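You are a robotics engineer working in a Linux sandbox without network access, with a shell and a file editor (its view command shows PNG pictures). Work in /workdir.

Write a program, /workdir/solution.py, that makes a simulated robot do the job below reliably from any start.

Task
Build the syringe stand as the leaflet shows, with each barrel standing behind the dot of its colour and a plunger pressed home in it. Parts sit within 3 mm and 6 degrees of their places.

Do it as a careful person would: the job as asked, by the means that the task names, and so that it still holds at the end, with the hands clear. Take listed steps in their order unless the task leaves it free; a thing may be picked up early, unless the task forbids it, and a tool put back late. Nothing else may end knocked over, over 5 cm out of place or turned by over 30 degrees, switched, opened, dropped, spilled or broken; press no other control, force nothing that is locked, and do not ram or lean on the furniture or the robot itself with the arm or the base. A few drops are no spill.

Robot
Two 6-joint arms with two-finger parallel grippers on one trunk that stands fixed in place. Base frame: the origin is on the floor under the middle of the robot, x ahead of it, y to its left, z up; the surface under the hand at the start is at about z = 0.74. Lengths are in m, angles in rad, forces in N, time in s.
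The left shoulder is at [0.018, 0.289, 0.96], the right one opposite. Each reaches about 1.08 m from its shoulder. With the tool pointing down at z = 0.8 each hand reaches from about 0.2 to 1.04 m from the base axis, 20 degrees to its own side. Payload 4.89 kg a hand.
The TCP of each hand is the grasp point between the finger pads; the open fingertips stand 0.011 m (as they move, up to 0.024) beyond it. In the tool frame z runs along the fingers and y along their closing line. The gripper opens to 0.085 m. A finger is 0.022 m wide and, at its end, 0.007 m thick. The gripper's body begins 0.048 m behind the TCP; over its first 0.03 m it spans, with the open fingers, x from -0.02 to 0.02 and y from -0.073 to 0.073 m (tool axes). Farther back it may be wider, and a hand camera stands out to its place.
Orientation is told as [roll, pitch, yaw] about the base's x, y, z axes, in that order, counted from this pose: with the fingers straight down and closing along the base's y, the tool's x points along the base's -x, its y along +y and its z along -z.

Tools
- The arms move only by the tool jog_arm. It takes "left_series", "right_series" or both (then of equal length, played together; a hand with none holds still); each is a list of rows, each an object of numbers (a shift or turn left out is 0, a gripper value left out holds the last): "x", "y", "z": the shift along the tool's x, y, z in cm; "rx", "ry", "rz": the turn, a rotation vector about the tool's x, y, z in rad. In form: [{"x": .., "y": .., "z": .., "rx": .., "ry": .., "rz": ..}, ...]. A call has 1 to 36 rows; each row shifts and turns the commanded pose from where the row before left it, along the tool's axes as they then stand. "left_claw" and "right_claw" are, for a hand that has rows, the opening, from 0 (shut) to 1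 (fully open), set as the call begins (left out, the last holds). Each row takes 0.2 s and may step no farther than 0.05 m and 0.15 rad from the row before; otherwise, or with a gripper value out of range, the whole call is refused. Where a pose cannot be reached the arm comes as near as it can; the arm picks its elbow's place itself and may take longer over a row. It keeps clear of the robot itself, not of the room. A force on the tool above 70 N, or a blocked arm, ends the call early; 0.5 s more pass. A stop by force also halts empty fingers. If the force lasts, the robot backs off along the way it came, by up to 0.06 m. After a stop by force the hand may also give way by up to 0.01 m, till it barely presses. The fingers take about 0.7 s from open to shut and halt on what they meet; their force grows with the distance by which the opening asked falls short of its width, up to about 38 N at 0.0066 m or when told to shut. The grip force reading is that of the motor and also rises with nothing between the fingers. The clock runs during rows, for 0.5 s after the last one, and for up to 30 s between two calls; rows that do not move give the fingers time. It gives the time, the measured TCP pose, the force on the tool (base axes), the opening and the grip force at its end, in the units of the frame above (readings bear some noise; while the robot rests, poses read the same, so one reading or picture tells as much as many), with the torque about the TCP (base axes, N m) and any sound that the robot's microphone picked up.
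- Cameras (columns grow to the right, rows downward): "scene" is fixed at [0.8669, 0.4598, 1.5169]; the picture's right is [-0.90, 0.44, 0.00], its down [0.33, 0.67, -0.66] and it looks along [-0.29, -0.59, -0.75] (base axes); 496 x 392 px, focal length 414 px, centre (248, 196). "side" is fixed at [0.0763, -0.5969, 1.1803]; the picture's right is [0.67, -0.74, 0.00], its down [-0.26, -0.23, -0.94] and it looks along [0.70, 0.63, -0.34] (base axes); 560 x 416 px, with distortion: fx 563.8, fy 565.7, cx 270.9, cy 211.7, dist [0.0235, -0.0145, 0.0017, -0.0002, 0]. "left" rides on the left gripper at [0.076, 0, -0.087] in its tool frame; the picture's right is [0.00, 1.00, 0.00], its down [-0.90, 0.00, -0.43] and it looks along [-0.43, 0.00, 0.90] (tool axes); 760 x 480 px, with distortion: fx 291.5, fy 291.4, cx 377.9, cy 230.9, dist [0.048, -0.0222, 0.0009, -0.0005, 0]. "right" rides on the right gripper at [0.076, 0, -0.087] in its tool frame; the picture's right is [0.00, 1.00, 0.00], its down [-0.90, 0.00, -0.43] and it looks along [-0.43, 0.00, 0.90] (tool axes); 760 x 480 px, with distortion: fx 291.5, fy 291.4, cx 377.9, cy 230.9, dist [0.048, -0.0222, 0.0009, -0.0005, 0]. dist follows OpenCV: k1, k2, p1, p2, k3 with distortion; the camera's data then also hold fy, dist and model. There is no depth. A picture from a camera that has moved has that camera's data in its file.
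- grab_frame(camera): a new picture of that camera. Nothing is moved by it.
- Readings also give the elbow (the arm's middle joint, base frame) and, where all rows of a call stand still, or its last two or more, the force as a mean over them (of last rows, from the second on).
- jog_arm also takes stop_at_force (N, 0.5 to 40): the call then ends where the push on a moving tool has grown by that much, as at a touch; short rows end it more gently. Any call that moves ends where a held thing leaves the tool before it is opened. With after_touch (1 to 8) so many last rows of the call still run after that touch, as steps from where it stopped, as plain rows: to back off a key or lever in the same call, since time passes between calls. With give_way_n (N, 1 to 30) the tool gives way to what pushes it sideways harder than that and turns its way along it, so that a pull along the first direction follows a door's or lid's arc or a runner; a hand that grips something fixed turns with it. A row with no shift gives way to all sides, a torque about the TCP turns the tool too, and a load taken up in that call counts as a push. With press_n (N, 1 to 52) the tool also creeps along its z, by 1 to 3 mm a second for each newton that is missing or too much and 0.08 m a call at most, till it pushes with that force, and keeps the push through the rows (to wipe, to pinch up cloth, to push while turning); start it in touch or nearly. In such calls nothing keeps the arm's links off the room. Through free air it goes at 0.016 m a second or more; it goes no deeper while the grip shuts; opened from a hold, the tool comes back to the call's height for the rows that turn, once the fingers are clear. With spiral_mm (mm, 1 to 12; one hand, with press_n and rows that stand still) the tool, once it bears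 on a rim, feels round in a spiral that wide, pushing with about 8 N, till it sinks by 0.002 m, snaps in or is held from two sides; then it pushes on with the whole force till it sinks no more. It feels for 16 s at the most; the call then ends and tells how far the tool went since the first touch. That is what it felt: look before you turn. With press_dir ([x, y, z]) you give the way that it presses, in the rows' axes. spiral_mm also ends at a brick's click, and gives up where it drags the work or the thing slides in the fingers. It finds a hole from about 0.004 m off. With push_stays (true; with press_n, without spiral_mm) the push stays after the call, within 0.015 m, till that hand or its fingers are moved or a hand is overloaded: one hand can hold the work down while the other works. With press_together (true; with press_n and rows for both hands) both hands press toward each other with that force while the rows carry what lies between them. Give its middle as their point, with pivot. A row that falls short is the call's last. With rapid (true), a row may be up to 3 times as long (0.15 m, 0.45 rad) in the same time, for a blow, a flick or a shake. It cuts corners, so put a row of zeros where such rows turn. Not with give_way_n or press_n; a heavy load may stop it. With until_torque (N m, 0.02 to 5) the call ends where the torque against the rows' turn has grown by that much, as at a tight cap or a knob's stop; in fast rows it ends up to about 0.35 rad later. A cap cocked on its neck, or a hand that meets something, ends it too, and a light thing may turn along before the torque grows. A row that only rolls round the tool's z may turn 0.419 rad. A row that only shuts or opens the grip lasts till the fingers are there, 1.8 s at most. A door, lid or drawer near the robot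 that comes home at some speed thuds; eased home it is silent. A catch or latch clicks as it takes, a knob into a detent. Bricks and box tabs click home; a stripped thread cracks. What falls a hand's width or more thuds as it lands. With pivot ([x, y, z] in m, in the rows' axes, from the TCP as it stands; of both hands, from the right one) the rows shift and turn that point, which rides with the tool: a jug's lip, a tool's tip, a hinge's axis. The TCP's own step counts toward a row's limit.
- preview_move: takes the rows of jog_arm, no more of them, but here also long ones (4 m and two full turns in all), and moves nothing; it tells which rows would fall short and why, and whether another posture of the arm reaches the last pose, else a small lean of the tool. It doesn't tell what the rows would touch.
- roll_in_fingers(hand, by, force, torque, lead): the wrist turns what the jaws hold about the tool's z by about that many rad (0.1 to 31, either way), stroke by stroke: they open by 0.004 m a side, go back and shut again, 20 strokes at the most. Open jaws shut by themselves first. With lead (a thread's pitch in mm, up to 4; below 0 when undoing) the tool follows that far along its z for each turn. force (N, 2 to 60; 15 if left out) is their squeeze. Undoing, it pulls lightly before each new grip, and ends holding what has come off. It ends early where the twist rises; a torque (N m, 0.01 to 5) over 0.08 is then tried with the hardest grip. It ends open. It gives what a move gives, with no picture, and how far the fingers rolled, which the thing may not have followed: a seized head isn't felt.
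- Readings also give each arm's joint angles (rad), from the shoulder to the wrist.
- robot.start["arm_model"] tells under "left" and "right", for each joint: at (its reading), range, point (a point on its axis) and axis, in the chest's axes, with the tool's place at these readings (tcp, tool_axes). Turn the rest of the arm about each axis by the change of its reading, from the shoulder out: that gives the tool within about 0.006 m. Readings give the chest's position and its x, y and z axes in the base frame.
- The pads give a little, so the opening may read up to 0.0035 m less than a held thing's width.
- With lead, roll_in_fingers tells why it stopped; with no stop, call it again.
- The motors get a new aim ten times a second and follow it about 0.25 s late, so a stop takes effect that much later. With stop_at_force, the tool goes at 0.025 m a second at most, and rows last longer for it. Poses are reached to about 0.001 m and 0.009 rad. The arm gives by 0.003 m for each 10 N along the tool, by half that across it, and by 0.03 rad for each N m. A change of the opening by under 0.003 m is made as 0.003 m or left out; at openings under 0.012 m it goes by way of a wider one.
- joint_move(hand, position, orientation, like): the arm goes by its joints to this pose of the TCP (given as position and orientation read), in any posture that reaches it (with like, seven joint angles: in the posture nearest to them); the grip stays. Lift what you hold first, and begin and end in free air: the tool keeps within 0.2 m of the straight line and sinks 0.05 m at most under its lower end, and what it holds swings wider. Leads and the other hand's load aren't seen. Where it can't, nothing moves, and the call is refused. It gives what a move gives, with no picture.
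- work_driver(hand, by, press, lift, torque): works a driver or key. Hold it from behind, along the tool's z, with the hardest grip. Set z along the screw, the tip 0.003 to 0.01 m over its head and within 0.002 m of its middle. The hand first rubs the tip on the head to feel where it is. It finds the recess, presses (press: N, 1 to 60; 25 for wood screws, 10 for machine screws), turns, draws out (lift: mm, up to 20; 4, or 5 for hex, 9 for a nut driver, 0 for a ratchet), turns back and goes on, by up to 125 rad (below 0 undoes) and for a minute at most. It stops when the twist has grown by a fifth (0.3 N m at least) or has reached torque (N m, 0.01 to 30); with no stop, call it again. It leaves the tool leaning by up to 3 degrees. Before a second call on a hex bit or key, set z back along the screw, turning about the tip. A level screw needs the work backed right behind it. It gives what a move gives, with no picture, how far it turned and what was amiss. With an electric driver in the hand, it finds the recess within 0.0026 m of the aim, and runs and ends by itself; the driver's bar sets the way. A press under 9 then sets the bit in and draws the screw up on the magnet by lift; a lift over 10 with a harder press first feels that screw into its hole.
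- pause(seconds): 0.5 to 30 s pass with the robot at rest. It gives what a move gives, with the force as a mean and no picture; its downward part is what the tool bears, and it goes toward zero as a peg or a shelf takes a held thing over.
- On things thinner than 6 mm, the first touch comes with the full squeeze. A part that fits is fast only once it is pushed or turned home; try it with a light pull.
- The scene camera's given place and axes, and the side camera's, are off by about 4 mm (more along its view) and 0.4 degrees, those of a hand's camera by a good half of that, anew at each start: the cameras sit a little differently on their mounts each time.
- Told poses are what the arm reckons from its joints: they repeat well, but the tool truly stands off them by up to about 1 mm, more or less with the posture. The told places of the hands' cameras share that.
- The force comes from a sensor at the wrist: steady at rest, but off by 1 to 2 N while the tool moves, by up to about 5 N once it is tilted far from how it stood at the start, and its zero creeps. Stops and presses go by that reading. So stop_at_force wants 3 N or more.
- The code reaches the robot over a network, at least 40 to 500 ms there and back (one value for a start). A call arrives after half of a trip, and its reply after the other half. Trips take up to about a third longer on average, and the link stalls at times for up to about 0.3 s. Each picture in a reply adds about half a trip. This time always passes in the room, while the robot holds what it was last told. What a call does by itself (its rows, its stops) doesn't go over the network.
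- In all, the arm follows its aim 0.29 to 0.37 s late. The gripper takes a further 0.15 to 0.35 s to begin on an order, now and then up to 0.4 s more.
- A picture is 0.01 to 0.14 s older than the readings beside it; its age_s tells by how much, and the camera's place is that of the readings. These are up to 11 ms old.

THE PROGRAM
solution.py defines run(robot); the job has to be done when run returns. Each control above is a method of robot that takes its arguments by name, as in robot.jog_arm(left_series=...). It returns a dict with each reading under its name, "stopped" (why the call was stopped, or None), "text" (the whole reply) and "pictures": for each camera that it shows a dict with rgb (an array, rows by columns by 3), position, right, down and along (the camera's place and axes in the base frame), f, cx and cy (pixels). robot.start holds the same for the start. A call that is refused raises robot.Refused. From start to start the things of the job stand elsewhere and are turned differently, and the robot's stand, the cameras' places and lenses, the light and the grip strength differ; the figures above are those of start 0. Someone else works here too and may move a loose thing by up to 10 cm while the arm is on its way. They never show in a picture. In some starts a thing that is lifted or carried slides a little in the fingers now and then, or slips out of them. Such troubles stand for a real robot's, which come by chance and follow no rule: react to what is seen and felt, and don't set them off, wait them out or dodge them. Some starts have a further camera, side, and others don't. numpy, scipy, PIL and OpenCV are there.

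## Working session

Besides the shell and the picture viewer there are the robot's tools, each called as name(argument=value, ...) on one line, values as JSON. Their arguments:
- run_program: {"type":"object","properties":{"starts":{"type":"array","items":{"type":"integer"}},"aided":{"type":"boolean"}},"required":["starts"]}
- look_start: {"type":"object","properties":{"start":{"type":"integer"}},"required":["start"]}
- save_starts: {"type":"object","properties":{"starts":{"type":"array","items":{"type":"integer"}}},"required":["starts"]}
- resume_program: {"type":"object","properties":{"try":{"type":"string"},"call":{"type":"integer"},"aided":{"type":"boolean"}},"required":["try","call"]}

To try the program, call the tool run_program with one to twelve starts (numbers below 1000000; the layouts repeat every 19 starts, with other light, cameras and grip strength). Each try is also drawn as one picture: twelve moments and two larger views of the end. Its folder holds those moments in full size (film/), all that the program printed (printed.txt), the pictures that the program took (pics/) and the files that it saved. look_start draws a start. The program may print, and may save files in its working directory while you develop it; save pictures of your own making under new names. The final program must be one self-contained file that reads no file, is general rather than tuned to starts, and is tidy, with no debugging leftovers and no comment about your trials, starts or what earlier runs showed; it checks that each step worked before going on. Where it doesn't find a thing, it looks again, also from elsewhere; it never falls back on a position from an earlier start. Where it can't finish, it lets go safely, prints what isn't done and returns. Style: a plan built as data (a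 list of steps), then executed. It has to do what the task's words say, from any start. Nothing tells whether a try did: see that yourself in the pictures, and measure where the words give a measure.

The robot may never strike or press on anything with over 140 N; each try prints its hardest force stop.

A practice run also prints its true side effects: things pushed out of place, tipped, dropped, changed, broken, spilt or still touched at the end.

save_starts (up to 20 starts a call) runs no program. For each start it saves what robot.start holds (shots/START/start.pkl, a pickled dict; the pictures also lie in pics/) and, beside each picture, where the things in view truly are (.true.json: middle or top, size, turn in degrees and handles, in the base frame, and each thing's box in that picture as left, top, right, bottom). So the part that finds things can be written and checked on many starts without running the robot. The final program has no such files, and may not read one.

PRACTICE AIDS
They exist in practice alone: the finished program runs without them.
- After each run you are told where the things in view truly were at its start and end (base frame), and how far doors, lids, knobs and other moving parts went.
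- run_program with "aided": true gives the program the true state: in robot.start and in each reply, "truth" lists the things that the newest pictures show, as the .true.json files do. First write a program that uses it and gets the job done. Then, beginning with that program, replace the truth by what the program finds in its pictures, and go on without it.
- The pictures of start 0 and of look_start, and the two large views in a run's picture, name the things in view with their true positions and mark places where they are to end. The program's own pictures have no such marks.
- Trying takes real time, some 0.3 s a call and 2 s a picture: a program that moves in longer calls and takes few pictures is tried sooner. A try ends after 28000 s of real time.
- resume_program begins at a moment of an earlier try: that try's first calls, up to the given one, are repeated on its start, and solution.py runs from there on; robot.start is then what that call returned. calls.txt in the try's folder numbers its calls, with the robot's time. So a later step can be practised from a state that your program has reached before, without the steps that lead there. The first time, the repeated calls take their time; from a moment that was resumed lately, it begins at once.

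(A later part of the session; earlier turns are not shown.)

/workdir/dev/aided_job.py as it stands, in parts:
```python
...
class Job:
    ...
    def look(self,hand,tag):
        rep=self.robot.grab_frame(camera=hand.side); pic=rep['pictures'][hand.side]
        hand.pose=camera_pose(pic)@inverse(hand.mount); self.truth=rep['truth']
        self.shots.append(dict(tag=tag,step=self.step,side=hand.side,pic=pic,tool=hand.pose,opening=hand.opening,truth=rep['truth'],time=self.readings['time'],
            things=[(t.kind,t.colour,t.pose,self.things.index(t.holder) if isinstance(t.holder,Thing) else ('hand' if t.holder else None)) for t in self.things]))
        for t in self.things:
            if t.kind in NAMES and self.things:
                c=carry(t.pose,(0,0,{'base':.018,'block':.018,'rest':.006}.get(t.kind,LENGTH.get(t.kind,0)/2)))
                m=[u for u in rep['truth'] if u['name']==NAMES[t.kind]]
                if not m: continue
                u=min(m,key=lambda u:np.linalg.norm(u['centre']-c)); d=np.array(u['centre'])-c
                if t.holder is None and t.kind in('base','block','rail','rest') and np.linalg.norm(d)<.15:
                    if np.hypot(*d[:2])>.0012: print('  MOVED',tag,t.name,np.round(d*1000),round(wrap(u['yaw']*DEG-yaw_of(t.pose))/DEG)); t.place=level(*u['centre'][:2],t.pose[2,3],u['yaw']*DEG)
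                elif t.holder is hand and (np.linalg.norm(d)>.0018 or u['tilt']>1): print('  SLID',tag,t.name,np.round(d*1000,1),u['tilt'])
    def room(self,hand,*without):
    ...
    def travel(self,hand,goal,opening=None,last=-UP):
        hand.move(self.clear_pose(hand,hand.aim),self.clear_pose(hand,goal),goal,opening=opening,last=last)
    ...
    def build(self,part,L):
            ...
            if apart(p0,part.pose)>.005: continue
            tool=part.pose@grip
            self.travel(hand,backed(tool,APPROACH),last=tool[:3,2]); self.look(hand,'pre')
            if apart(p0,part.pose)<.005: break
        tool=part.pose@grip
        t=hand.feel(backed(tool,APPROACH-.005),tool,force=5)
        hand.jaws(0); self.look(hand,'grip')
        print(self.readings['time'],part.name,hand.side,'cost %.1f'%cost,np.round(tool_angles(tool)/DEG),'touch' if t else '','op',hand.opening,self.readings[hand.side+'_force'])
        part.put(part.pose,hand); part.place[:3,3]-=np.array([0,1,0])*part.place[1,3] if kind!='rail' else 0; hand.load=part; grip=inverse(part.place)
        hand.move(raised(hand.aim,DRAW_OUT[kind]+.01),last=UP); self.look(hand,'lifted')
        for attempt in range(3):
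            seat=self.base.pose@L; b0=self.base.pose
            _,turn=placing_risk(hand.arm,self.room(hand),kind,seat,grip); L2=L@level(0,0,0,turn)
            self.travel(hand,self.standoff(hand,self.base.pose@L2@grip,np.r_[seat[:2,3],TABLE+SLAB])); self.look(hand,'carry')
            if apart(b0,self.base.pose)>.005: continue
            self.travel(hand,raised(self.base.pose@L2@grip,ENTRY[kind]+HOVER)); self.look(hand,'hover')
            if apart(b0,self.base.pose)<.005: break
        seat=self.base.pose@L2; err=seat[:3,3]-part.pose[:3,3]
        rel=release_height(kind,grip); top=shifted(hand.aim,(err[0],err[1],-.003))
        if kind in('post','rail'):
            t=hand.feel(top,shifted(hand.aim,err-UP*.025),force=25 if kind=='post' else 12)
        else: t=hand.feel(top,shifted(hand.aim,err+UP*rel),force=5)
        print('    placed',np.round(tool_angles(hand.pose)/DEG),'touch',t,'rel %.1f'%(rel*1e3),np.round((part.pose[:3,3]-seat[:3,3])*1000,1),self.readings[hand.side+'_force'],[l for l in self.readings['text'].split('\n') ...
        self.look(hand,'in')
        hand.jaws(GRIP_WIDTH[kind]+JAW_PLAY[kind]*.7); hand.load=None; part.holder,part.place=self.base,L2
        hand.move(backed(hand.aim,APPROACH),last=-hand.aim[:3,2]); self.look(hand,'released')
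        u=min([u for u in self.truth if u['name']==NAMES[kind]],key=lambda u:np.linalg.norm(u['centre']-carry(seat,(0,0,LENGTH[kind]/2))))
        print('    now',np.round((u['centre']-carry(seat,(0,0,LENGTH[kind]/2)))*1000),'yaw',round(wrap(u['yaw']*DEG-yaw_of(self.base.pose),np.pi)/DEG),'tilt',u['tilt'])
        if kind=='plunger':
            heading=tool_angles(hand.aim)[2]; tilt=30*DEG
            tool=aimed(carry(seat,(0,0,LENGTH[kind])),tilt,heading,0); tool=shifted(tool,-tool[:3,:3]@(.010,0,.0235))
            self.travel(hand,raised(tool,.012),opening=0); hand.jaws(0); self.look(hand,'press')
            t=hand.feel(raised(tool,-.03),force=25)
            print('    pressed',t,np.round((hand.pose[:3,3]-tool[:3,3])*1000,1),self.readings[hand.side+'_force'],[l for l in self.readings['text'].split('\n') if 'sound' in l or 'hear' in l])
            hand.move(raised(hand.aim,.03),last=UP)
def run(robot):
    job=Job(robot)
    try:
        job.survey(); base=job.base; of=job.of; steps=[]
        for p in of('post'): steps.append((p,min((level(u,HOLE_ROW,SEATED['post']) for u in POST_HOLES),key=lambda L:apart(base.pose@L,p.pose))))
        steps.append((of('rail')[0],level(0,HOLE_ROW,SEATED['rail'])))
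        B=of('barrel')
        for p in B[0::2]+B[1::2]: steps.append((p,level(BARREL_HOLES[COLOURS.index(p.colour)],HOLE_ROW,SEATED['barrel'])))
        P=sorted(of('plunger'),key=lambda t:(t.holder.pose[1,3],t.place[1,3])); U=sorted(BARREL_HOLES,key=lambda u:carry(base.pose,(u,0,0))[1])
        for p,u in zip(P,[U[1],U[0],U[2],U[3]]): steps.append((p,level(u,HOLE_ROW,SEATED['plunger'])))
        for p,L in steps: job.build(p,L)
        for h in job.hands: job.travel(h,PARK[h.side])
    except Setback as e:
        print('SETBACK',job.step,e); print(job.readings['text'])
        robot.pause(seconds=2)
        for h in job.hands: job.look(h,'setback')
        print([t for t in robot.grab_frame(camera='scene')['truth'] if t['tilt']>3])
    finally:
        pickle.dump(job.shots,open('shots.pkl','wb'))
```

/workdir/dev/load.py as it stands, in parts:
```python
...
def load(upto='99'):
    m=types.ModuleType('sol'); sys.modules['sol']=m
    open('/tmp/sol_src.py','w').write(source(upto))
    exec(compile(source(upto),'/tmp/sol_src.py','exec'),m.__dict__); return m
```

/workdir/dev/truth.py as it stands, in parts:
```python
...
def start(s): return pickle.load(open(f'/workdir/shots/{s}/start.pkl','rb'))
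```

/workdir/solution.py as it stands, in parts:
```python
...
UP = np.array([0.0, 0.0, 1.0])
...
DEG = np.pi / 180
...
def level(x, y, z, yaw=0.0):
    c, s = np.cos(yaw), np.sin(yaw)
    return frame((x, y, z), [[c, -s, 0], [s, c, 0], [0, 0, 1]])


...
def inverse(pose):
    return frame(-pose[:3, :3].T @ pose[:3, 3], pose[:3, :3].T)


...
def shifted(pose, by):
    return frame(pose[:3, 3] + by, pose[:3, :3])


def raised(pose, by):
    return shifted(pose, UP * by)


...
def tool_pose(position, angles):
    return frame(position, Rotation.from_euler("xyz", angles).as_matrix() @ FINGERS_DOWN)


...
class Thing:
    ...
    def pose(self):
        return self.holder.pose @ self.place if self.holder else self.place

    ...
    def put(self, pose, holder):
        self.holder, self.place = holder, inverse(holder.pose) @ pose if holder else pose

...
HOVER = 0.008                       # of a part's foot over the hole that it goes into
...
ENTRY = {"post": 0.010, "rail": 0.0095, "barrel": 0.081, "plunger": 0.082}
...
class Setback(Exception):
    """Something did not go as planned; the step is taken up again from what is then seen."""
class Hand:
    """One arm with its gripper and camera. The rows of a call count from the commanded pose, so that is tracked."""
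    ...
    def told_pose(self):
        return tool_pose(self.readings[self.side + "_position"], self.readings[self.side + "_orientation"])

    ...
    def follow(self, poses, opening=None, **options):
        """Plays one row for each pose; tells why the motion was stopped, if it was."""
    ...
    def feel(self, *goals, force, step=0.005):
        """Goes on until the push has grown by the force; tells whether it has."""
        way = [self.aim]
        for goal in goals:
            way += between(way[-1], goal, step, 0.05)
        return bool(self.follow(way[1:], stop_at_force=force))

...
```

```bash
cd /workdir && python -c "
import pickle,numpy as np,cv2
S=pickle.load(open('runs/009_start0/shots.pkl','rb'))
ims=[]
for i,s in enumerate(S[:30]):
    print(i,s['step'],s['tag'],s['side'],round(s['time'],1),np.round(s['tool'][:3,3],4),[(np.round(t['centre'],3).tolist(),t['tilt']) for t in s['truth'] if t['name']=='stand post'])
for i in (17,18,19,25,26,27):
    ims.append(cv2.resize(S[i]['pic']['rgb'][40:300,200:560],None,fx=1.5,fy=1.5,interpolation=cv2.INTER_CUBIC))
cv2.imwrite('view/a.png',np.vstack([np.hstack(ims[:3]),np.hstack(ims[3:])])[...,::-1])
"; cat runs/00[5-8]*/printed.txt | head -80 | cut -c1-250
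```

```text
0  survey left 4.6 [0.56   0.2201 1.0803] [([0.626, 0.181, 0.797], 0), ([0.697, -0.341, 0.797], 0)]
1  survey right 4.6 [ 0.5601 -0.2202  1.0797] [([0.626, 0.181, 0.797], 0), ([0.697, -0.341, 0.797], 0)]
2  calib right 12.4 [ 0.7485 -0.083   0.9334] [([0.626, 0.181, 0.797], 0), ([0.697, -0.341, 0.797], 0)]
3  calib right 16.8 [ 0.7519 -0.0839  0.9319] [([0.626, 0.181, 0.797], 0), ([0.697, -0.341, 0.797], 0)]
4  calib right 22.7 [ 0.7474 -0.081   0.9315] [([0.626, 0.181, 0.797], 0), ([0.697, -0.341, 0.797], 0)]
5  calib right 28.5 [ 0.6814 -0.1152  0.9321] [([0.626, 0.181, 0.797], 0), ([0.697, -0.341, 0.797], 0)]
6  calib right 32.7 [ 0.726  -0.0745  0.9334] [([0.626, 0.181, 0.797], 0), ([0.697, -0.341, 0.797], 0)]
7  calib left 42.6 [ 0.7492 -0.0827  0.9317] [([0.626, 0.181, 0.797], 0), ([0.697, -0.341, 0.797], 0)]
8  calib left 47.0 [ 0.7497 -0.0822  0.9313] [([0.626, 0.181, 0.797], 0), ([0.697, -0.341, 0.797], 0)]
9  calib left 52.9 [ 0.7499 -0.0843  0.9315] [([0.626, 0.181, 0.797], 0), ([0.697, -0.341, 0.797], 0)]
10  calib left 58.7 [ 0.6816 -0.0506  0.9316] [([0.626, 0.181, 0.797], 0), ([0.697, -0.341, 0.797], 0)]
11  calib left 62.9 [ 0.7262 -0.0918  0.9338] [([0.626, 0.181, 0.797], 0), ([0.697, -0.341, 0.797], 0)]
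12 post standoff left 68.3 [0.6237 0.1817 0.9327] [([0.626, 0.181, 0.797], 0), ([0.697, -0.341, 0.797], 0)]
13 post pre left 71.3 [0.6158 0.1818 0.8546] [([0.626, 0.181, 0.797], 0), ([0.697, -0.341, 0.797], 0)]
14 post grip left 77.1 [0.6245 0.1813 0.8109] [([0.626, 0.181, 0.797], 0), ([0.697, -0.341, 0.797], 0)]
15 post lifted left 79.4 [0.6247 0.1812 0.8391] [([0.626, 0.181, 0.825], 0), ([0.697, -0.341, 0.797], 0)]
16 post carry left 83.4 [0.7343 0.0297 0.9515] [([0.736, 0.028, 0.938], 0), ([0.697, -0.341, 0.797], 0)]
17 post hover left 86.5 [0.7351 0.0301 0.8291] [([0.737, 0.029, 0.815], 0), ([0.697, -0.341, 0.797], 0)]
18 post in left 89.5 [0.7336 0.0296 0.8173] [([0.735, 0.028, 0.805], 0), ([0.697, -0.341, 0.797], 0)]
19 post released left 94.1 [0.7263 0.0318 0.8622] [([0.735, 0.028, 0.797], 0), ([0.697, -0.341, 0.797], 0)]
20 post standoff right 105.0 [ 0.6957 -0.3417  0.9336] [([0.735, 0.028, 0.797], 0), ([0.697, -0.341, 0.797], 0)]
21 post pre right 108.0 [ 0.688  -0.3441  0.8549] [([0.735, 0.028, 0.797], 0), ([0.697, -0.341, 0.797], 0)]
22 post grip right 113.6 [ 0.696  -0.3421  0.811 ] [([0.735, 0.028, 0.797], 0), ([0.697, -0.341, 0.797], 0)]
23 post lifted right 116.0 [ 0.6957 -0.3419  0.8388] [([0.735, 0.028, 0.797], 0), ([0.696, -0.341, 0.825], 0)]
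24 post carry right 120.0 [ 0.7802 -0.1898  0.9513] [([0.735, 0.028, 0.797], 0), ([0.782, -0.19, 0.937], 1)]
25 post hover right 123.2 [ 0.7811 -0.191   0.8285] [([0.735, 0.028, 0.797], 0), ([0.783, -0.191, 0.815], 1)]
26 post in right 126.0 [ 0.7811 -0.1897  0.8174] [([0.735, 0.028, 0.797], 0), ([0.782, -0.189, 0.807], 2)]
27 post released right 130.6 [ 0.7726 -0.1889  0.8622] [([0.735, 0.028, 0.797], 0), ([0.787, -0.192, 0.799], 9)]
28 rail standoff left 141.5 [ 0.5838 -0.1464  0.9298] [([0.735, 0.028, 0.797], 0), ([0.787, -0.192, 0.799], 9)]
29 rail pre left 144.6 [ 0.5843 -0.1466  0.817 ] [([0.735, 0.028, 0.797], 0), ([0.787, -0.192, 0.799], 9)]
coarse r t 2.5 [ 0.6135 -0.2733  0.9342] e [-0.2 -0.3  0.1] [-3 -1  1] F [1.3, 0.0, 0.7] op 0.0853 0.0  []
fine3 r t 4.0 [ 0.6137 -0.2731  0.9336] e [ 0.  -0.1 -0.5] [-3 -1  1] F [0.5, -0.2, 0.4] op 0.0853 0.1  []
fine9 r t 5.8 [ 0.6135 -0.2731  0.9342] e [-0.2 -0.1  0.1] [-3 -1  1] F [0.6, 0.4, 0.7] op 0.0853 0.1  []
wait r t 7.4 [ 0.6134 -0.2731  0.9342] e [-0.3 -0.1  0.1] [-3 -1  1] F [0.5, 0.1, 0.7] op 0.0853 0.1  []
coarse r t 9.4 [ 0.6412 -0.2396  1.0027] e [-0.1 -0.3 -0.2] [ 0  0 -2] F [0.3, -0.7, 0.0] op 0.0853 0.1  []
fine3 r t 10.8 [ 0.641  -0.2396  1.0032] e [-0.3 -0.3  0.3] [ 2  1 -3] F [0.2, -0.3, 0.5] op 0.0853 0.1  []
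fine9 r t 12.7 [ 0.641  -0.2396  1.0031] e [-0.3 -0.3  0.2] [ 2  1 -3] F [1.0, -0.6, 0.6] op 0.0853 0.1  []
wait r t 14.3 [ 0.641  -0.2396  1.0032] e [-0.3 -0.3  0.3] [ 2  1 -3] F [1.0, -0.5, 0.4] op 0.0853 0.0  []
coarse r t 16.2 [ 0.6311 -0.3002  1.0155] e [-0.5 -0.5 -0.2] [1 0 0] F [0.8, -0.2, 0.3] op 0.0853 0.0  []
fine3 r t 17.7 [ 0.6311 -0.3     1.0156] e [-0.5 -0.3 -0.1] [ 1  0 -1] F [0.8, 0.2, 0.0] op 0.0853 0.0  []
fine9 r t 19.5 [ 0.6312 -0.3     1.0158] e [-0.4 -0.3  0.1] [ 1  0 -1] F [0.3, -0.2, 0.6] op 0.0853 0.0  []
wait r t 21.2 [ 0.6312 -0.3     1.0159] e [-0.4 -0.3  0.2] [ 1  0 -1] F [0.6, -0.6, 0.5] op 0.0853 0.0  []
coarse r t 23.0 [ 0.5676 -0.2141  0.984 ] e [ 0.  -0.4 -0.1] [-1 -4  2] F [0.6, -0.7, 0.8] op 0.0853 0.1  []
fine3 r t 24.4 [ 0.5676 -0.2141  0.984 ] e [ 0.  -0.4 -0.1] [ 0 -4  4] F [0.0, -0.5, 0.0] op 0.0853 0.0  []
fine9 r t 26.3 [ 0.5675 -0.2141  0.9841] e [-0.1 -0.4 -0. ] [ 0 -4  4] F [0.0, -0.4, 0.8] op 0.0853 0.1  []
wait r t 27.9 [ 0.5675 -0.2141  0.9841] e [-0.1 -0.4 -0. ] [ 0 -4  4] F [0.1, -0.2, 0.7] op 0.0853 0.1  []
coarse r t 29.5 [ 0.5528 -0.2878  0.9976] e [-0.  -0.2  0.5] [-2 -2  3] F [-0.1, -0.5, -0.4] op 0.0853 0.1  []
fine3 r t 31.0 [ 0.5527 -0.2879  0.9973] e [-0.1 -0.3  0.2] [-3 -1  1] F [-0.2, 0.0, 0.2] op 0.0853 0.1  []
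fine9 r t 32.8 [ 0.5524 -0.2878  0.9972] e [-0.4 -0.2  0.1] [-3 -1  1] F [0.3, 0.0, 1.0] op 0.0853 0.0  []
wait r t 34.4 [ 0.5523 -0.2878  0.9971] e [-0.5 -0.2  0. ] [-3 -1  1] F [0.4, -0.1, 1.1] op 0.0853 0.0  []
 r t 1.7 [ 0.4998 -0.4193  1.0499] e [-0.2  0.7 -0.1] [1 0 0] F [0.3, -0.4, 0.1] op 0.0853 0.1  []
 l t 3.8 [0.6209 0.1809 0.8898] e [ 0.1 -0.3  0.1] [-2  6  2] F [0.4, -1.9, 0.1] op 0.0381 0.1  []
 l t 5.6 [0.6205 0.1818 0.81  ] e [-0.3  0.6  0.3] [-2  4  2] F [0.6, -1.6, 0.4] op 0.0381 0.2  []
grip l t 8.3 [0.6204 0.1818 0.81  ] e [-0.4  0.6  0.3] [-2  4  2] F [0.7, -1.7, 0.8] op 0.0181 37.7  []
  probe -2.2:0,0,-0.9 | -3.9:0,1,-0.9 | -5.9:-0,0,-1.5 | -7.9:0,1,-1.7 | -10.0:0,0,-2.5 | -12.1:0,0,-2.7
lift l t 18.8 [0.6206 0.1816 0.8893] e [-0.2  0.4 -0.4] [-2  4  2] F [0.3, -1.4, -0.8] op 0.0181 38.0  []
 l t 21.8 [0.7305 0.0297 0.8887] e [-0.1  0.2 -1. ] [ 1 -2  2] F [0.7, -0.7, -1.2] op 0.0181 38.0  []
 l t 23.6 [0.7309 0.0296 0.8232] e [ 0.3  0.1 -0.5] [ 0 -1  1] F [1.1, -0.7, -0.7] op 0.0181 38.0  []
  probe 2.7:0,-1,-0.2 | 4.6:0,-0,0.5 | 6.2:-0,-0,2.1 | 6.3:-0,0,5.0 | 6.5:-1,1,8.7 | 6.6:-2,1,12.5 | 14.1:1,-0,1.5 | 14.1:0,-0,4.6 | 14.1:0,0,8.2 | 14.1:-1,0,12.1 | 14.1:-2,1,15.5 | 14.2:-2,2,18.9 | 14.3:-3,2,22.7
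 l t 45.1 [0.7302 0.0298 0.8093] e [-0.2  0.1 -0.1] [4 3 2] F [1.0, -1.0, -0.7] op 0.0383 0.0  []
 l t 46.7 [0.7304 0.0296 0.9095] e [ 0.  -0.1  0.1] [4 3 2] F [1.5, -1.2, -1.7] op 0.0383 0.1  []
 l t 49.9 [0.4991 0.3492 1.0006] e [-0.9 -0.8  0.6] [ 0 -2  4] F [0.2, -0.4, 0.2] op 0.0383 0.1  []
    syringe stand base [0.749, -0.083, 0.758] -78.0 0 [0.74, 0.776]
    stand post [0.736, 0.028, 0.797] -72.0 0 [0.766, 0.828]
    stand post [0.697, -0.341, 0.797] -66.0 0 [0.766, 0.827]
 r t 52.9 [ 0.6966 -0.3404  0.891 ] e [-0.4  0.6  0. ] [ 2  2 -2] F [0.0, -0.6, 0.5] op 0.0381 0.0  []
 r t 54.7 [ 0.6968 -0.3407  0.8107] e [-0.2  0.3 -0.3] [ 2  0 -2] F [0.4, -0.4, 0.8] op 0.0381 0.1  []
grip r t 57.1 [ 0.6969 -0.3407  0.8108] e [-0.1  0.3 -0.2] [ 2 -2 -2] F [0.7, -0.1, 0.9] op 0.0175 37.7  []
  probe -1.9:-1,-0,-1.1 | -4.1:-0,-0,-1.4 | -6.0:-1,-0,-0.8 | -8.0:-0,-0,-1.1 | -10.0:-1,-1,-1.1 | -11.7:-0,-0,-0.7
lift r t 67.9 [ 0.6967 -0.3407  0.8909] e [-0.3  0.3 -0.1] [ 2  0 -4] F [0.2, -0.8, -0.4] op 0.0175 37.7  []
 r t 70.9 [ 0.782  -0.1899  0.891 ] e [-0.1  0.6  0. ] [-1 -3 -1] F [0.2, -0.9, 0.3] op 0.0175 37.5  []
 r t 72.7 [ 0.782  -0.1902  0.825 ] e [-0.1  0.3 -0. ] [-2  0 -1] F [0.5, -0.2, 0.7] op 0.0175 37.7  []
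  probe 2.1:-0,-0,0.1 | 4.2:-0,-0,-0.1 | 6.0:0,-0,0.6 | 6.2:0,-1,4.0 | 7.0:-1,-1,7.7 | 12.0:3,-2,0.2 | 13.9:0,-1,0.4 | 14.0:-1,-1,4.2 | 14.1:-2,-1,8.4 | 14.0:-1,-2,11.7 | 14.1:-4,-2,16.4 | 14.1:-3,-3,19.8 | 14.1:-4,-3,23.8
 r t 94.3 [ 0.7821 -0.1901  0.8108] e [-0.4  0.2 -0.1] [ 0 -2 -1] F [0.5, -1.5, 0.1] op 0.0383 0.1  []
 r t 95.9 [ 0.7821 -0.1901  0.9105] e [-0.4  0.2 -0.4] [ 0 -2 -1] F [0.1, -0.4, -0.1] op 0.0383 0.1  []
 r t 98.9 [ 0.4997 -0.3499  0.9991] e [-0.3  0.1 -0.9] [2 3 2] F [0.5, -0.4, 0.5] op 0.0383 0.1  []
    syringe stand base [0.749, -0.083, 0.758] -78.0 0 [0.74, 0.776]
    stand post [0.736, 0.028, 0.797] -72.0 0 [0.766, 0.828]
    stand post [0.782, -0.19, 0.797] -64.0 0 [0.766, 0.828]
 r t 103.3 [ 0.5827 -0.1477  0.9219] e [-0.3  0.3  0.9] [-2  5 -2] F [0.4, -0.7, 0.3] op 0.0551 0.0  []
 r t 106.1 [ 0.5828 -0.1476  0.7714] e [-0.2  0.4  0.4] [ 0  5 -2] F [0.1, -0.2, 0.7] op 0.0551 0.2  []
grip r t 109.0 [ 0.5828 -0.1475  0.7715] e [-0.2  0.5  0.5] [ 0  5 -2] F [-0.3, -0.5, 1.0] op 0.034 38.0  []
lift r t 110.6 [ 0.583  -0.1476  0.8714] e [0.  0.4 0.4] [ 0  4 -2] F [0.3, -0.5, -0.4] op 0.034 37.8  []
 r t 113.2 [ 0.7583 -0.0805  0.8706] e [-0.5  0.4  0.6] [ 3  1 -3] F [-0.1, -0.6, -0.7] op 0.034 37.2  []
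 r t 114.9 [ 0.7582 -0.0806  0.8504] e [-0.6  0.3  0.4] [ 3  1 -3] F [0.5, -0.4, 0.5] op 0.034 38.0  []
  probe 1.9:-0,0,0.1 | 3.8:0,-0,-0.4 | 6.2:0,-0,-0.2 | 8.1:-0,0,-0.3 | 10.0:-0,-0,-0.3 | 11.9:0,-0,-0.3 | 12.9:-1,0,2.0 | 12.9:-2,-0,6.2 | 12.9:-3,-0,10.2 | 13.0:-3,-1,14.0 | 13.0:-4,-1,18.0 | 13.0:-3,-2,21.3 | 12.9:-4,-3,25.1
 r t 136.4 [ 0.7579 -0.0801  0.8375] e [-1.1  0.5  0.4] [2 0 0] F [0.1, -0.8, -0.2] op 0.0551 0.1  []
 r t 138.1 [ 0.7584 -0.0803  0.9371] e [-0.6  0.3  0. ] [2 0 0] F [0.3, -1.0, 0.0] op 0.0551 0.0  []
 r t 142.1 [ 0.4995 -0.3502  1.    ] e [-0.5 -0.2  0. ] [ 2 -4  1] F [0.6, -0.5, 0.1] op 0.0551 0.1  []
    syringe stand base [0.749, -0.083, 0.758] -78.0 0 [0.74, 0.776]
    stand post [0.736, 0.029, 0.797] -72.0 0 [0.766, 0.827]
    stand post [0.782, -0.19, 0.797] -65.0 0 [0.766, 0.827]
    stand rail [0.759, -0.08, 0.823] -78.0 0 [0.818, 0.828]
    rail rest [0.583, -0.148, 0.746] -85.0 0 [0.74, 0.752]
 r t 144.8 [ 0.7303 -0.2974  0.9293] e [-0.6  0.  -1. ] [-4 12  0] F [0.2, 0.0, 0.8] op 0.0324 0.0  []
 r t 146.2 [ 0.7379 -0.2946  0.8739] e [-0.  -0.3  0. ] [-3  6 -2] F [1.3, 0.0, 0.9] op 0.0321 0.1  []
 r t 149.2 [ 0.7575 -0.2856  0.8572] e [-15.4  -6.9  15.5] [-9  6 -2] F [0.7, 0.4, 3.0] op 0.0324 0.1 stopped in row 4 (right hand): the force on the tool changed by as much as was asked; the commanded pose now lies on the row's line, as far along as
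grip r t 151.8 [ 0.7716 -0.2784  0.8557] e [-1.3  0.3 14. ] [-29 -15  -1] F [-0.8, 2.2, 32.7] op 0.0175 37.9  []
  probe -14.1:3,1,-7.5 | -14.2:3,-0,-15.5 | -14.6:2,-2,-22.7 | -15.2:3,-2,-29.7 | -18.3:1,-2,-32.4
lift r t 161.2 [ 0.7726 -0.2791  0.9703] e [-0.3 -0.4 -1.4] [-4  4 -2] F [0.4, -0.3, 0.5] op 0.0173 37.9  []
 r t 164.2 [ 0.754  -0.106   0.9685] e [-0.6 -0.7 -1.2] [-6 -2  1] F [1.0, -0.4, 0.2] op 0.0173 38.3  []
 r t 165.8 [ 0.7535 -0.1061  0.9282] e [-1.1 -0.8 -1.5] [-6  0  0] F [0.6, -0.5, 0.8] op 0.0173 37.9  []
  probe 4.4:-0,0,0.1 | 7.7:0,0,0.2 | 10.5:-0,0,0.1 | 13.7:-0,1,0.2 | 16.7:0,0,-0.2 | 19.6:-0,0,-0.4 | 22.7:-0,-0,0.1 | 25.6:0,0,0.0 | 28.5:1,1,-0.2 | 31.6:0,1,-0.1 | 34.6:-1,1,-0.3 | 37.2:-0,-0,-0.2 | 40.1:-0,0,-0.1 | 43.2:-0,-0,-0.5 | 46.3:-0,1,-0.2
 r t 211.4 [ 0.7518 -0.1063  0.8538] e [-1.8 -0.6 -1.3] [0 2 2] F [-0.1, 0.0, -0.1] op 0.0281 0.0  []
 r t 213.0 [ 0.7073 -0.1162  0.8926] e [-1.3 -0.9 -1.1] [0 2 2] F [0.4, 0.1, 0.5] op 0.0281 0.1  []
 r t 214.9 [ 0.7073 -0.1159  0.9727] e [-1.3 -0.6 -1. ] [-1  4  2] F [0.2, -0.1, 0.4] op 0.0281 0.1  []
    stand rail [0.759, -0.081, 0.823] -78.0 0 [0.818, 0.828]
    syringe barrel [0.762, -0.335, 0.806] 26.0 14 [0.745, 0.866]
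    syringe barrel [0.707, 0.251, 0.805] -63.0 0 [0.747, 0.862]
    syringe barrel [0.764, -0.103, 0.805] -89.0 0 [0.747, 0.862]
```

```bash
cd /workdir && cat > dev/xcommon.py <<'EOF'
import pickle
def resumed(robot, s=0):
    st=pickle.load(open(f'/workdir/shots/{s}/start.pkl','rb'))
    class R:
        def __init__(s): s.start=st
        def __getattr__(s,k): return getattr(robot,k)
    rd=dict(robot.pause(seconds=0.5)); hs={}
    for side in('left','right'):
        h=Hand(R(),side,dict(st)); h.readings=rd; h.pose=h.aim=h.told_pose(); hs[side]=h
    return hs,rd
def show(tag,h,full=False):
    r=h.readings; print(tag,r['time'],np.round(h.pose[:3,3],4),'F',r[h.side+'_force'],'op',r[h.side+'_opening'],r['stopped'],{k:v for k,v in r.items() if not k.startswith(('left','right','chest','pictures','text','truth','time','stopped'))})
    if full: print(r['text'])
def truth_of(robot,side,name): return [(t['centre'],t['yaw'],t['tilt']) for t in robot.grab_frame(camera=side)['truth'] if name in t['name']]
EOF
cat > dev/x1.py <<'EOF'
def run(robot):
    hs,rd=resumed(robot); h=hs['left']; show('start',h)
    h.feel(shifted(h.aim,(-.001,-.0005,-.003)),shifted(h.aim,(-.001,-.0005,-.02)),force=4); show('touch',h,True)
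    print(truth_of(robot,'left','post'))
    d=[float(x) for x in h.aim[:3,:3].T@-UP]
    for f in (8,14,20):
        h.follow([h.aim]*5,press_n=f,press_dir=d); show(f'press{f}',h,f==14); h.aim=h.pose
        print(truth_of(robot,'left','post'))
    for k in range(3):
        h.follow([raised(h.aim,.0012)]*3); show('pull',h)
    print(truth_of(robot,'left','post'),truth_of(robot,'left','base'))
EOF
cat dev/src/*.py dev/xcommon.py dev/x1.py > solution.py
```

```text
(no output)
```

resume_program(try="009_start0", call=39, aided=true)

```text
start 0: the program ran to its end; ended at 105 s after 14 calls; force stops 0; side effects: stand post is still touched; picture: runs/010_start0/film.png
truly, at the start (base frame, m): syringe stand base middle [0.749, -0.083, 0.758], turned -78.0 degrees; stand post middle [0.626, 0.181, 0.797], turned -63.0 degrees; stand post middle [0.697, -0.341, 0.797], turned -66.0 degrees; stand rail middle [0.583, -0.148, 0.757], turned -85.0 degrees; syringe barrel middle [0.756, -0.341, 0.805], turned 24.0 degrees; syringe barrel middle [0.707, 0.251, 0.805], turned -63.0 degrees; syringe barrel middle [0.781, -0.275, 0.805], turned -66.0 degrees; syringe barrel middle [0.685, 0.184, 0.805], turned 27.0 degrees; syringe plunger middle [0.802, -0.32, 0.794], turned -66.0 degrees; syringe plunger middle [0.73, 0.207, 0.794], turned -63.0 degrees; syringe plunger middle [0.736, -0.296, 0.794], turned -66.0 degrees; syringe plunger middle [0.663, 0.228, 0.794], turned -63.0 degrees; drying block middle [0.672, 0.205, 0.758], turned -63.0 degrees; rail rest middle [0.583, -0.148, 0.746], turned -85.0 degrees; drying block middle [0.744, -0.319, 0.758], turned -66.0 degrees
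truly, at the end (base frame, m): syringe stand base middle [0.749, -0.083, 0.758], turned -78.0 degrees; stand post middle [0.736, 0.028, 0.797], turned -77.0 degrees; stand post middle [0.697, -0.341, 0.797], turned -66.0 degrees; stand rail middle [0.583, -0.148, 0.757], turned -85.0 degrees; syringe barrel middle [0.756, -0.341, 0.805], turned 24.0 degrees; syringe barrel middle [0.707, 0.251, 0.805], turned -63.0 degrees; syringe barrel middle [0.781, -0.275, 0.805], turned -66.0 degrees; syringe barrel middle [0.685, 0.184, 0.805], turned 27.0 degrees; syringe plunger middle [0.802, -0.32, 0.794], turned -66.0 degrees; syringe plunger middle [0.73, 0.207, 0.794], turned -63.0 degrees; syringe plunger middle [0.736, -0.296, 0.794], turned -66.0 degrees; syringe plunger middle [0.663, 0.228, 0.794], turned -63.0 degrees; drying block middle [0.672, 0.205, 0.758], turned -63.0 degrees; rail rest middle [0.583, -0.148, 0.746], turned -85.0 degrees; syringe leaflet middle [0.991, -0.035, 0.873], turned -92.0 degrees; drying block middle [0.744, -0.319, 0.758], turned -66.0 degrees
0.07, 0.11, 0.03]
left_opening: 0.0175
left_gripper_force: 37.7
left_joint angles: [0.354, 0.789, 0.0, 1.381, 2.351, 1.574, 0.044]
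left_elbow: [0.3411, 0.3091, 1.2589]
right_position: [0.3799, -0.3592, 1.0602]
right_orientation: [-0.004, -0.002, 0.0]
right_force: [-0.3, -0.5, 0.3]
right_wrist_torque: [0.06, -0.04, 0.0]
right_opening: 0.0853
right_gripper_force: 0.1
right_joint angles: [-0.234, -0.473, 0.0, 2.138, 1.667, 1.574, -0.234]
right_elbow: [-0.1272, -0.3679, 1.3381]
left joints allow a turn about the tool's z of: [2.967, -2.967]
chest position: [0.0, 0.0, 0.96]
chest axes: [[1.0, 0.0, 0.0], [0.0, 1.0, 0.0], [0.0, 0.0, 1.0]]
stopped in row 5 (left hand): the force on the tool changed by as much as was asked; the commanded pose now lies on the row's line, as far along as the tool got
[([0.736, 0.028, 0.804], -78.0, 0), ([0.697, -0.341, 0.797], -66.0, 0)]
press8 93.0 [0.7339 0.0294 0.8181] F [2.5, 0.4, 1.9] op 0.0175 None {}
[([0.735, 0.028, 0.8], -78.0, 0), ([0.697, -0.341, 0.797], -66.0, 0)]
press14 95.5 [0.7342 0.0295 0.8109] F [-3.1, 2.9, 14.2] op 0.0175 None {}
time: 95.5
left_position: [0.7342, 0.0295, 0.8109]
left_orientation: [-0.004, -0.184, -0.309]
left_force: [-3.1, 2.9, 14.2]
left_mean force: [-2.44, 2.58, 11.73]
left_wrist_torque: [0.0, 0.3, 0.0]
left_opening: 0.0175
left_gripper_force: 37.6
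left_joint angles: [0.354, 0.801, 0.0, 1.384, 2.367, 1.576, 0.044]
left_elbow: [0.344, 0.308, 1.2557]
right_position: [0.3795, -0.3592, 1.0604]
right_orientation: [-0.004, -0.002, 0.0]
right_force: [-0.2, -0.5, 0.3]
right_mean force: [-0.04, -0.31, 0.14]
right_wrist_torque: [0.06, -0.02, -0.01]
right_opening: 0.0853
right_gripper_force: 0.0
right_joint angles: [-0.234, -0.473, 0.0, 2.136, 1.667, 1.574, -0.234]
right_elbow: [-0.1272, -0.3679, 1.3381]
left joints allow a turn about the tool's z of: [2.967, -2.967]
chest position: [-0.0004, 0.0, 0.96]
chest axes: [[1.0, 0.0, 0.0005], [0.0, 1.0, 0.0], [-0.0005, 0.0, 1.0]]
[([0.736, 0.028, 0.797], -77.0, 0), ([0.697, -0.341, 0.797], -66.0, 0)]
press20 98.1 [0.7343 0.0295 0.8109] F [-4.4, 3.7, 19.9] op 0.0175 None {}
[([0.736, 0.028, 0.797], -77.0, 0), ([0.697, -0.341, 0.797], -66.0, 0)]
pull 100.2 [0.7344 0.0295 0.8109] F [-4.0, 3.4, 16.1] op 0.0175 None {}
pull 101.9 [0.7345 0.0294 0.8109] F [-2.6, 4.8, 14.3] op 0.0175 None {}
pull 103.6 [0.7346 0.0294 0.8109] F [-1.9, 4.8, 12.6] op 0.0175 None {}
[([0.736, 0.028, 0.797], -77.0, 0), ([0.697, -0.341, 0.797], -66.0, 0)] [([0.749, -0.083, 0.758], -78.0, 0)]
```

```bash
cd /workdir
python - <<'EOF'
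s=open('dev/aided_job.py').read()
s=s.replace("""        if kind in('post','rail'):
            t=hand.feel(top,shifted(hand.aim,err-UP*.025),force=25 if kind=='post' else 12)
""","""        if kind in('post','rail'):
            t=hand.feel(top,shifted(hand.aim,err-UP*.005),force=4); print('    touch',np.round((part.pose[:3,3]-seat[:3,3])*1000,1))
            t=hand.feel(raised(hand.aim,-.03),force=20 if kind=='post' else 10,step=.0012)
""")
s=s.replace("""                elif t.holder is hand and (np.linalg.norm(d)>.0018 or u['tilt']>1): print('  SLID',tag,t.name,np.round(d*1000,1),u['tilt'])""",
"""                elif t.holder is hand and (np.linalg.norm(d)>.0015 or u['tilt']>1):
                    print('  SLID',tag,t.name,np.round(d*1000,1),'tool',np.round(d@hand.pose[:3,:3]*1000,1),u['tilt'],hand.opening)
                    if np.linalg.norm(d)>.02 or hand.opening<.005: raise Setback('dropped')
                    if np.linalg.norm(d)>.0015: t.put(shifted(t.pose,d),hand)""")
s=s.replace("""            self.travel(hand,raised(self.base.pose@L2@grip,ENTRY[kind]+HOVER)); self.look(hand,'hover')""","""            grip=inverse(part.place)
            self.travel(hand,raised(self.base.pose@L2@grip,ENTRY[kind]+HOVER)); self.look(hand,'hover'); grip=inverse(part.place)""")
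s=s.replace("""def run(robot):
    job=Job(robot)""","""class Spy:
    def __init__(s,r): s.r=r; s.start=r.start
    def __getattr__(s,k):
        f=getattr(s.r,k)
        def g(**kw):
            rep=f(**kw)
            for l in rep['text'].split('\\n'):
                if not l.startswith(('left','right','chest','time','stopped in row')) and k!='grab_frame': print('      TEXT',rep.get('time'),l[:160])
            ex=[k for k in rep if not k.startswith(('left','right','chest','pictures','text','truth','time','stopped'))]
            if ex: print('      KEYS',{k:rep[k] for k in ex})
            return rep
        return g
def run(robot):
    robot=Spy(robot); job=Job(robot)""")
s=s.replace("""        for p,L in steps: job.build(p,L)
""","""        for p,L in steps:
            try: job.build(p,L)
            except Setback as e:
                if 'dropped' not in str(e): raise
                h=[h for h in job.hands if h.load][0]; h.load=None; p.holder=None; p.place=level(0,0,0); robot.pause(seconds=3)
                job.travel(h,tool_pose((0.56,0.22*np.sign(h.arm.shoulder[1]),1.08),(0,-12*DEG,0))); job.look(h,'dropped'); print('DROPPED',[(t['name'],t['centre'],t['yaw'],t['tilt']) for t in job.truth if t['tilt']>3])
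                if p.kind in('post','rail'): break
""")
s=s.replace("t=hand.feel(raised(tool,-.03),force=25)","t=hand.feel(raised(tool,.004),force=4); t=hand.feel(raised(tool,-.03),force=20,step=.0015)")
open('dev/aided_job.py','w').write(s)
EOF
cat dev/src/*.py dev/aided_job.py > solution.py; python -c "
import json;print(json.load(open('shots/0/pics/000_left.true.json'))['things'][:3])"
```

```text
[{'name': 'syringe stand base', 'centre': [0.749, -0.083, 0.758], 'size': [0.26, 0.085, 0.036], 'yaw': -78.0, 'tilt': 0, 'foot_top_z': [0.74, 0.776], 'box': [121, 263, 333, 358]}, {'name': 'stand post', 'centre': [0.626, 0.181, 0.797], 'size': [0.018, 0.018, 0.061], 'yaw': -63.0, 'tilt': 0, 'foot_top_z': [0.766, 0.827], 'box': [422, 232, 444, 265]}, {'name': 'stand post', 'centre': [0.697, -0.341, 0.797], 'size': [0.018, 0.018, 0.061], 'yaw': -66.0, 'tilt': 0, 'foot_top_z': [0.766, 0.827], 'box': [-34, 283, 22, 321]}]
```

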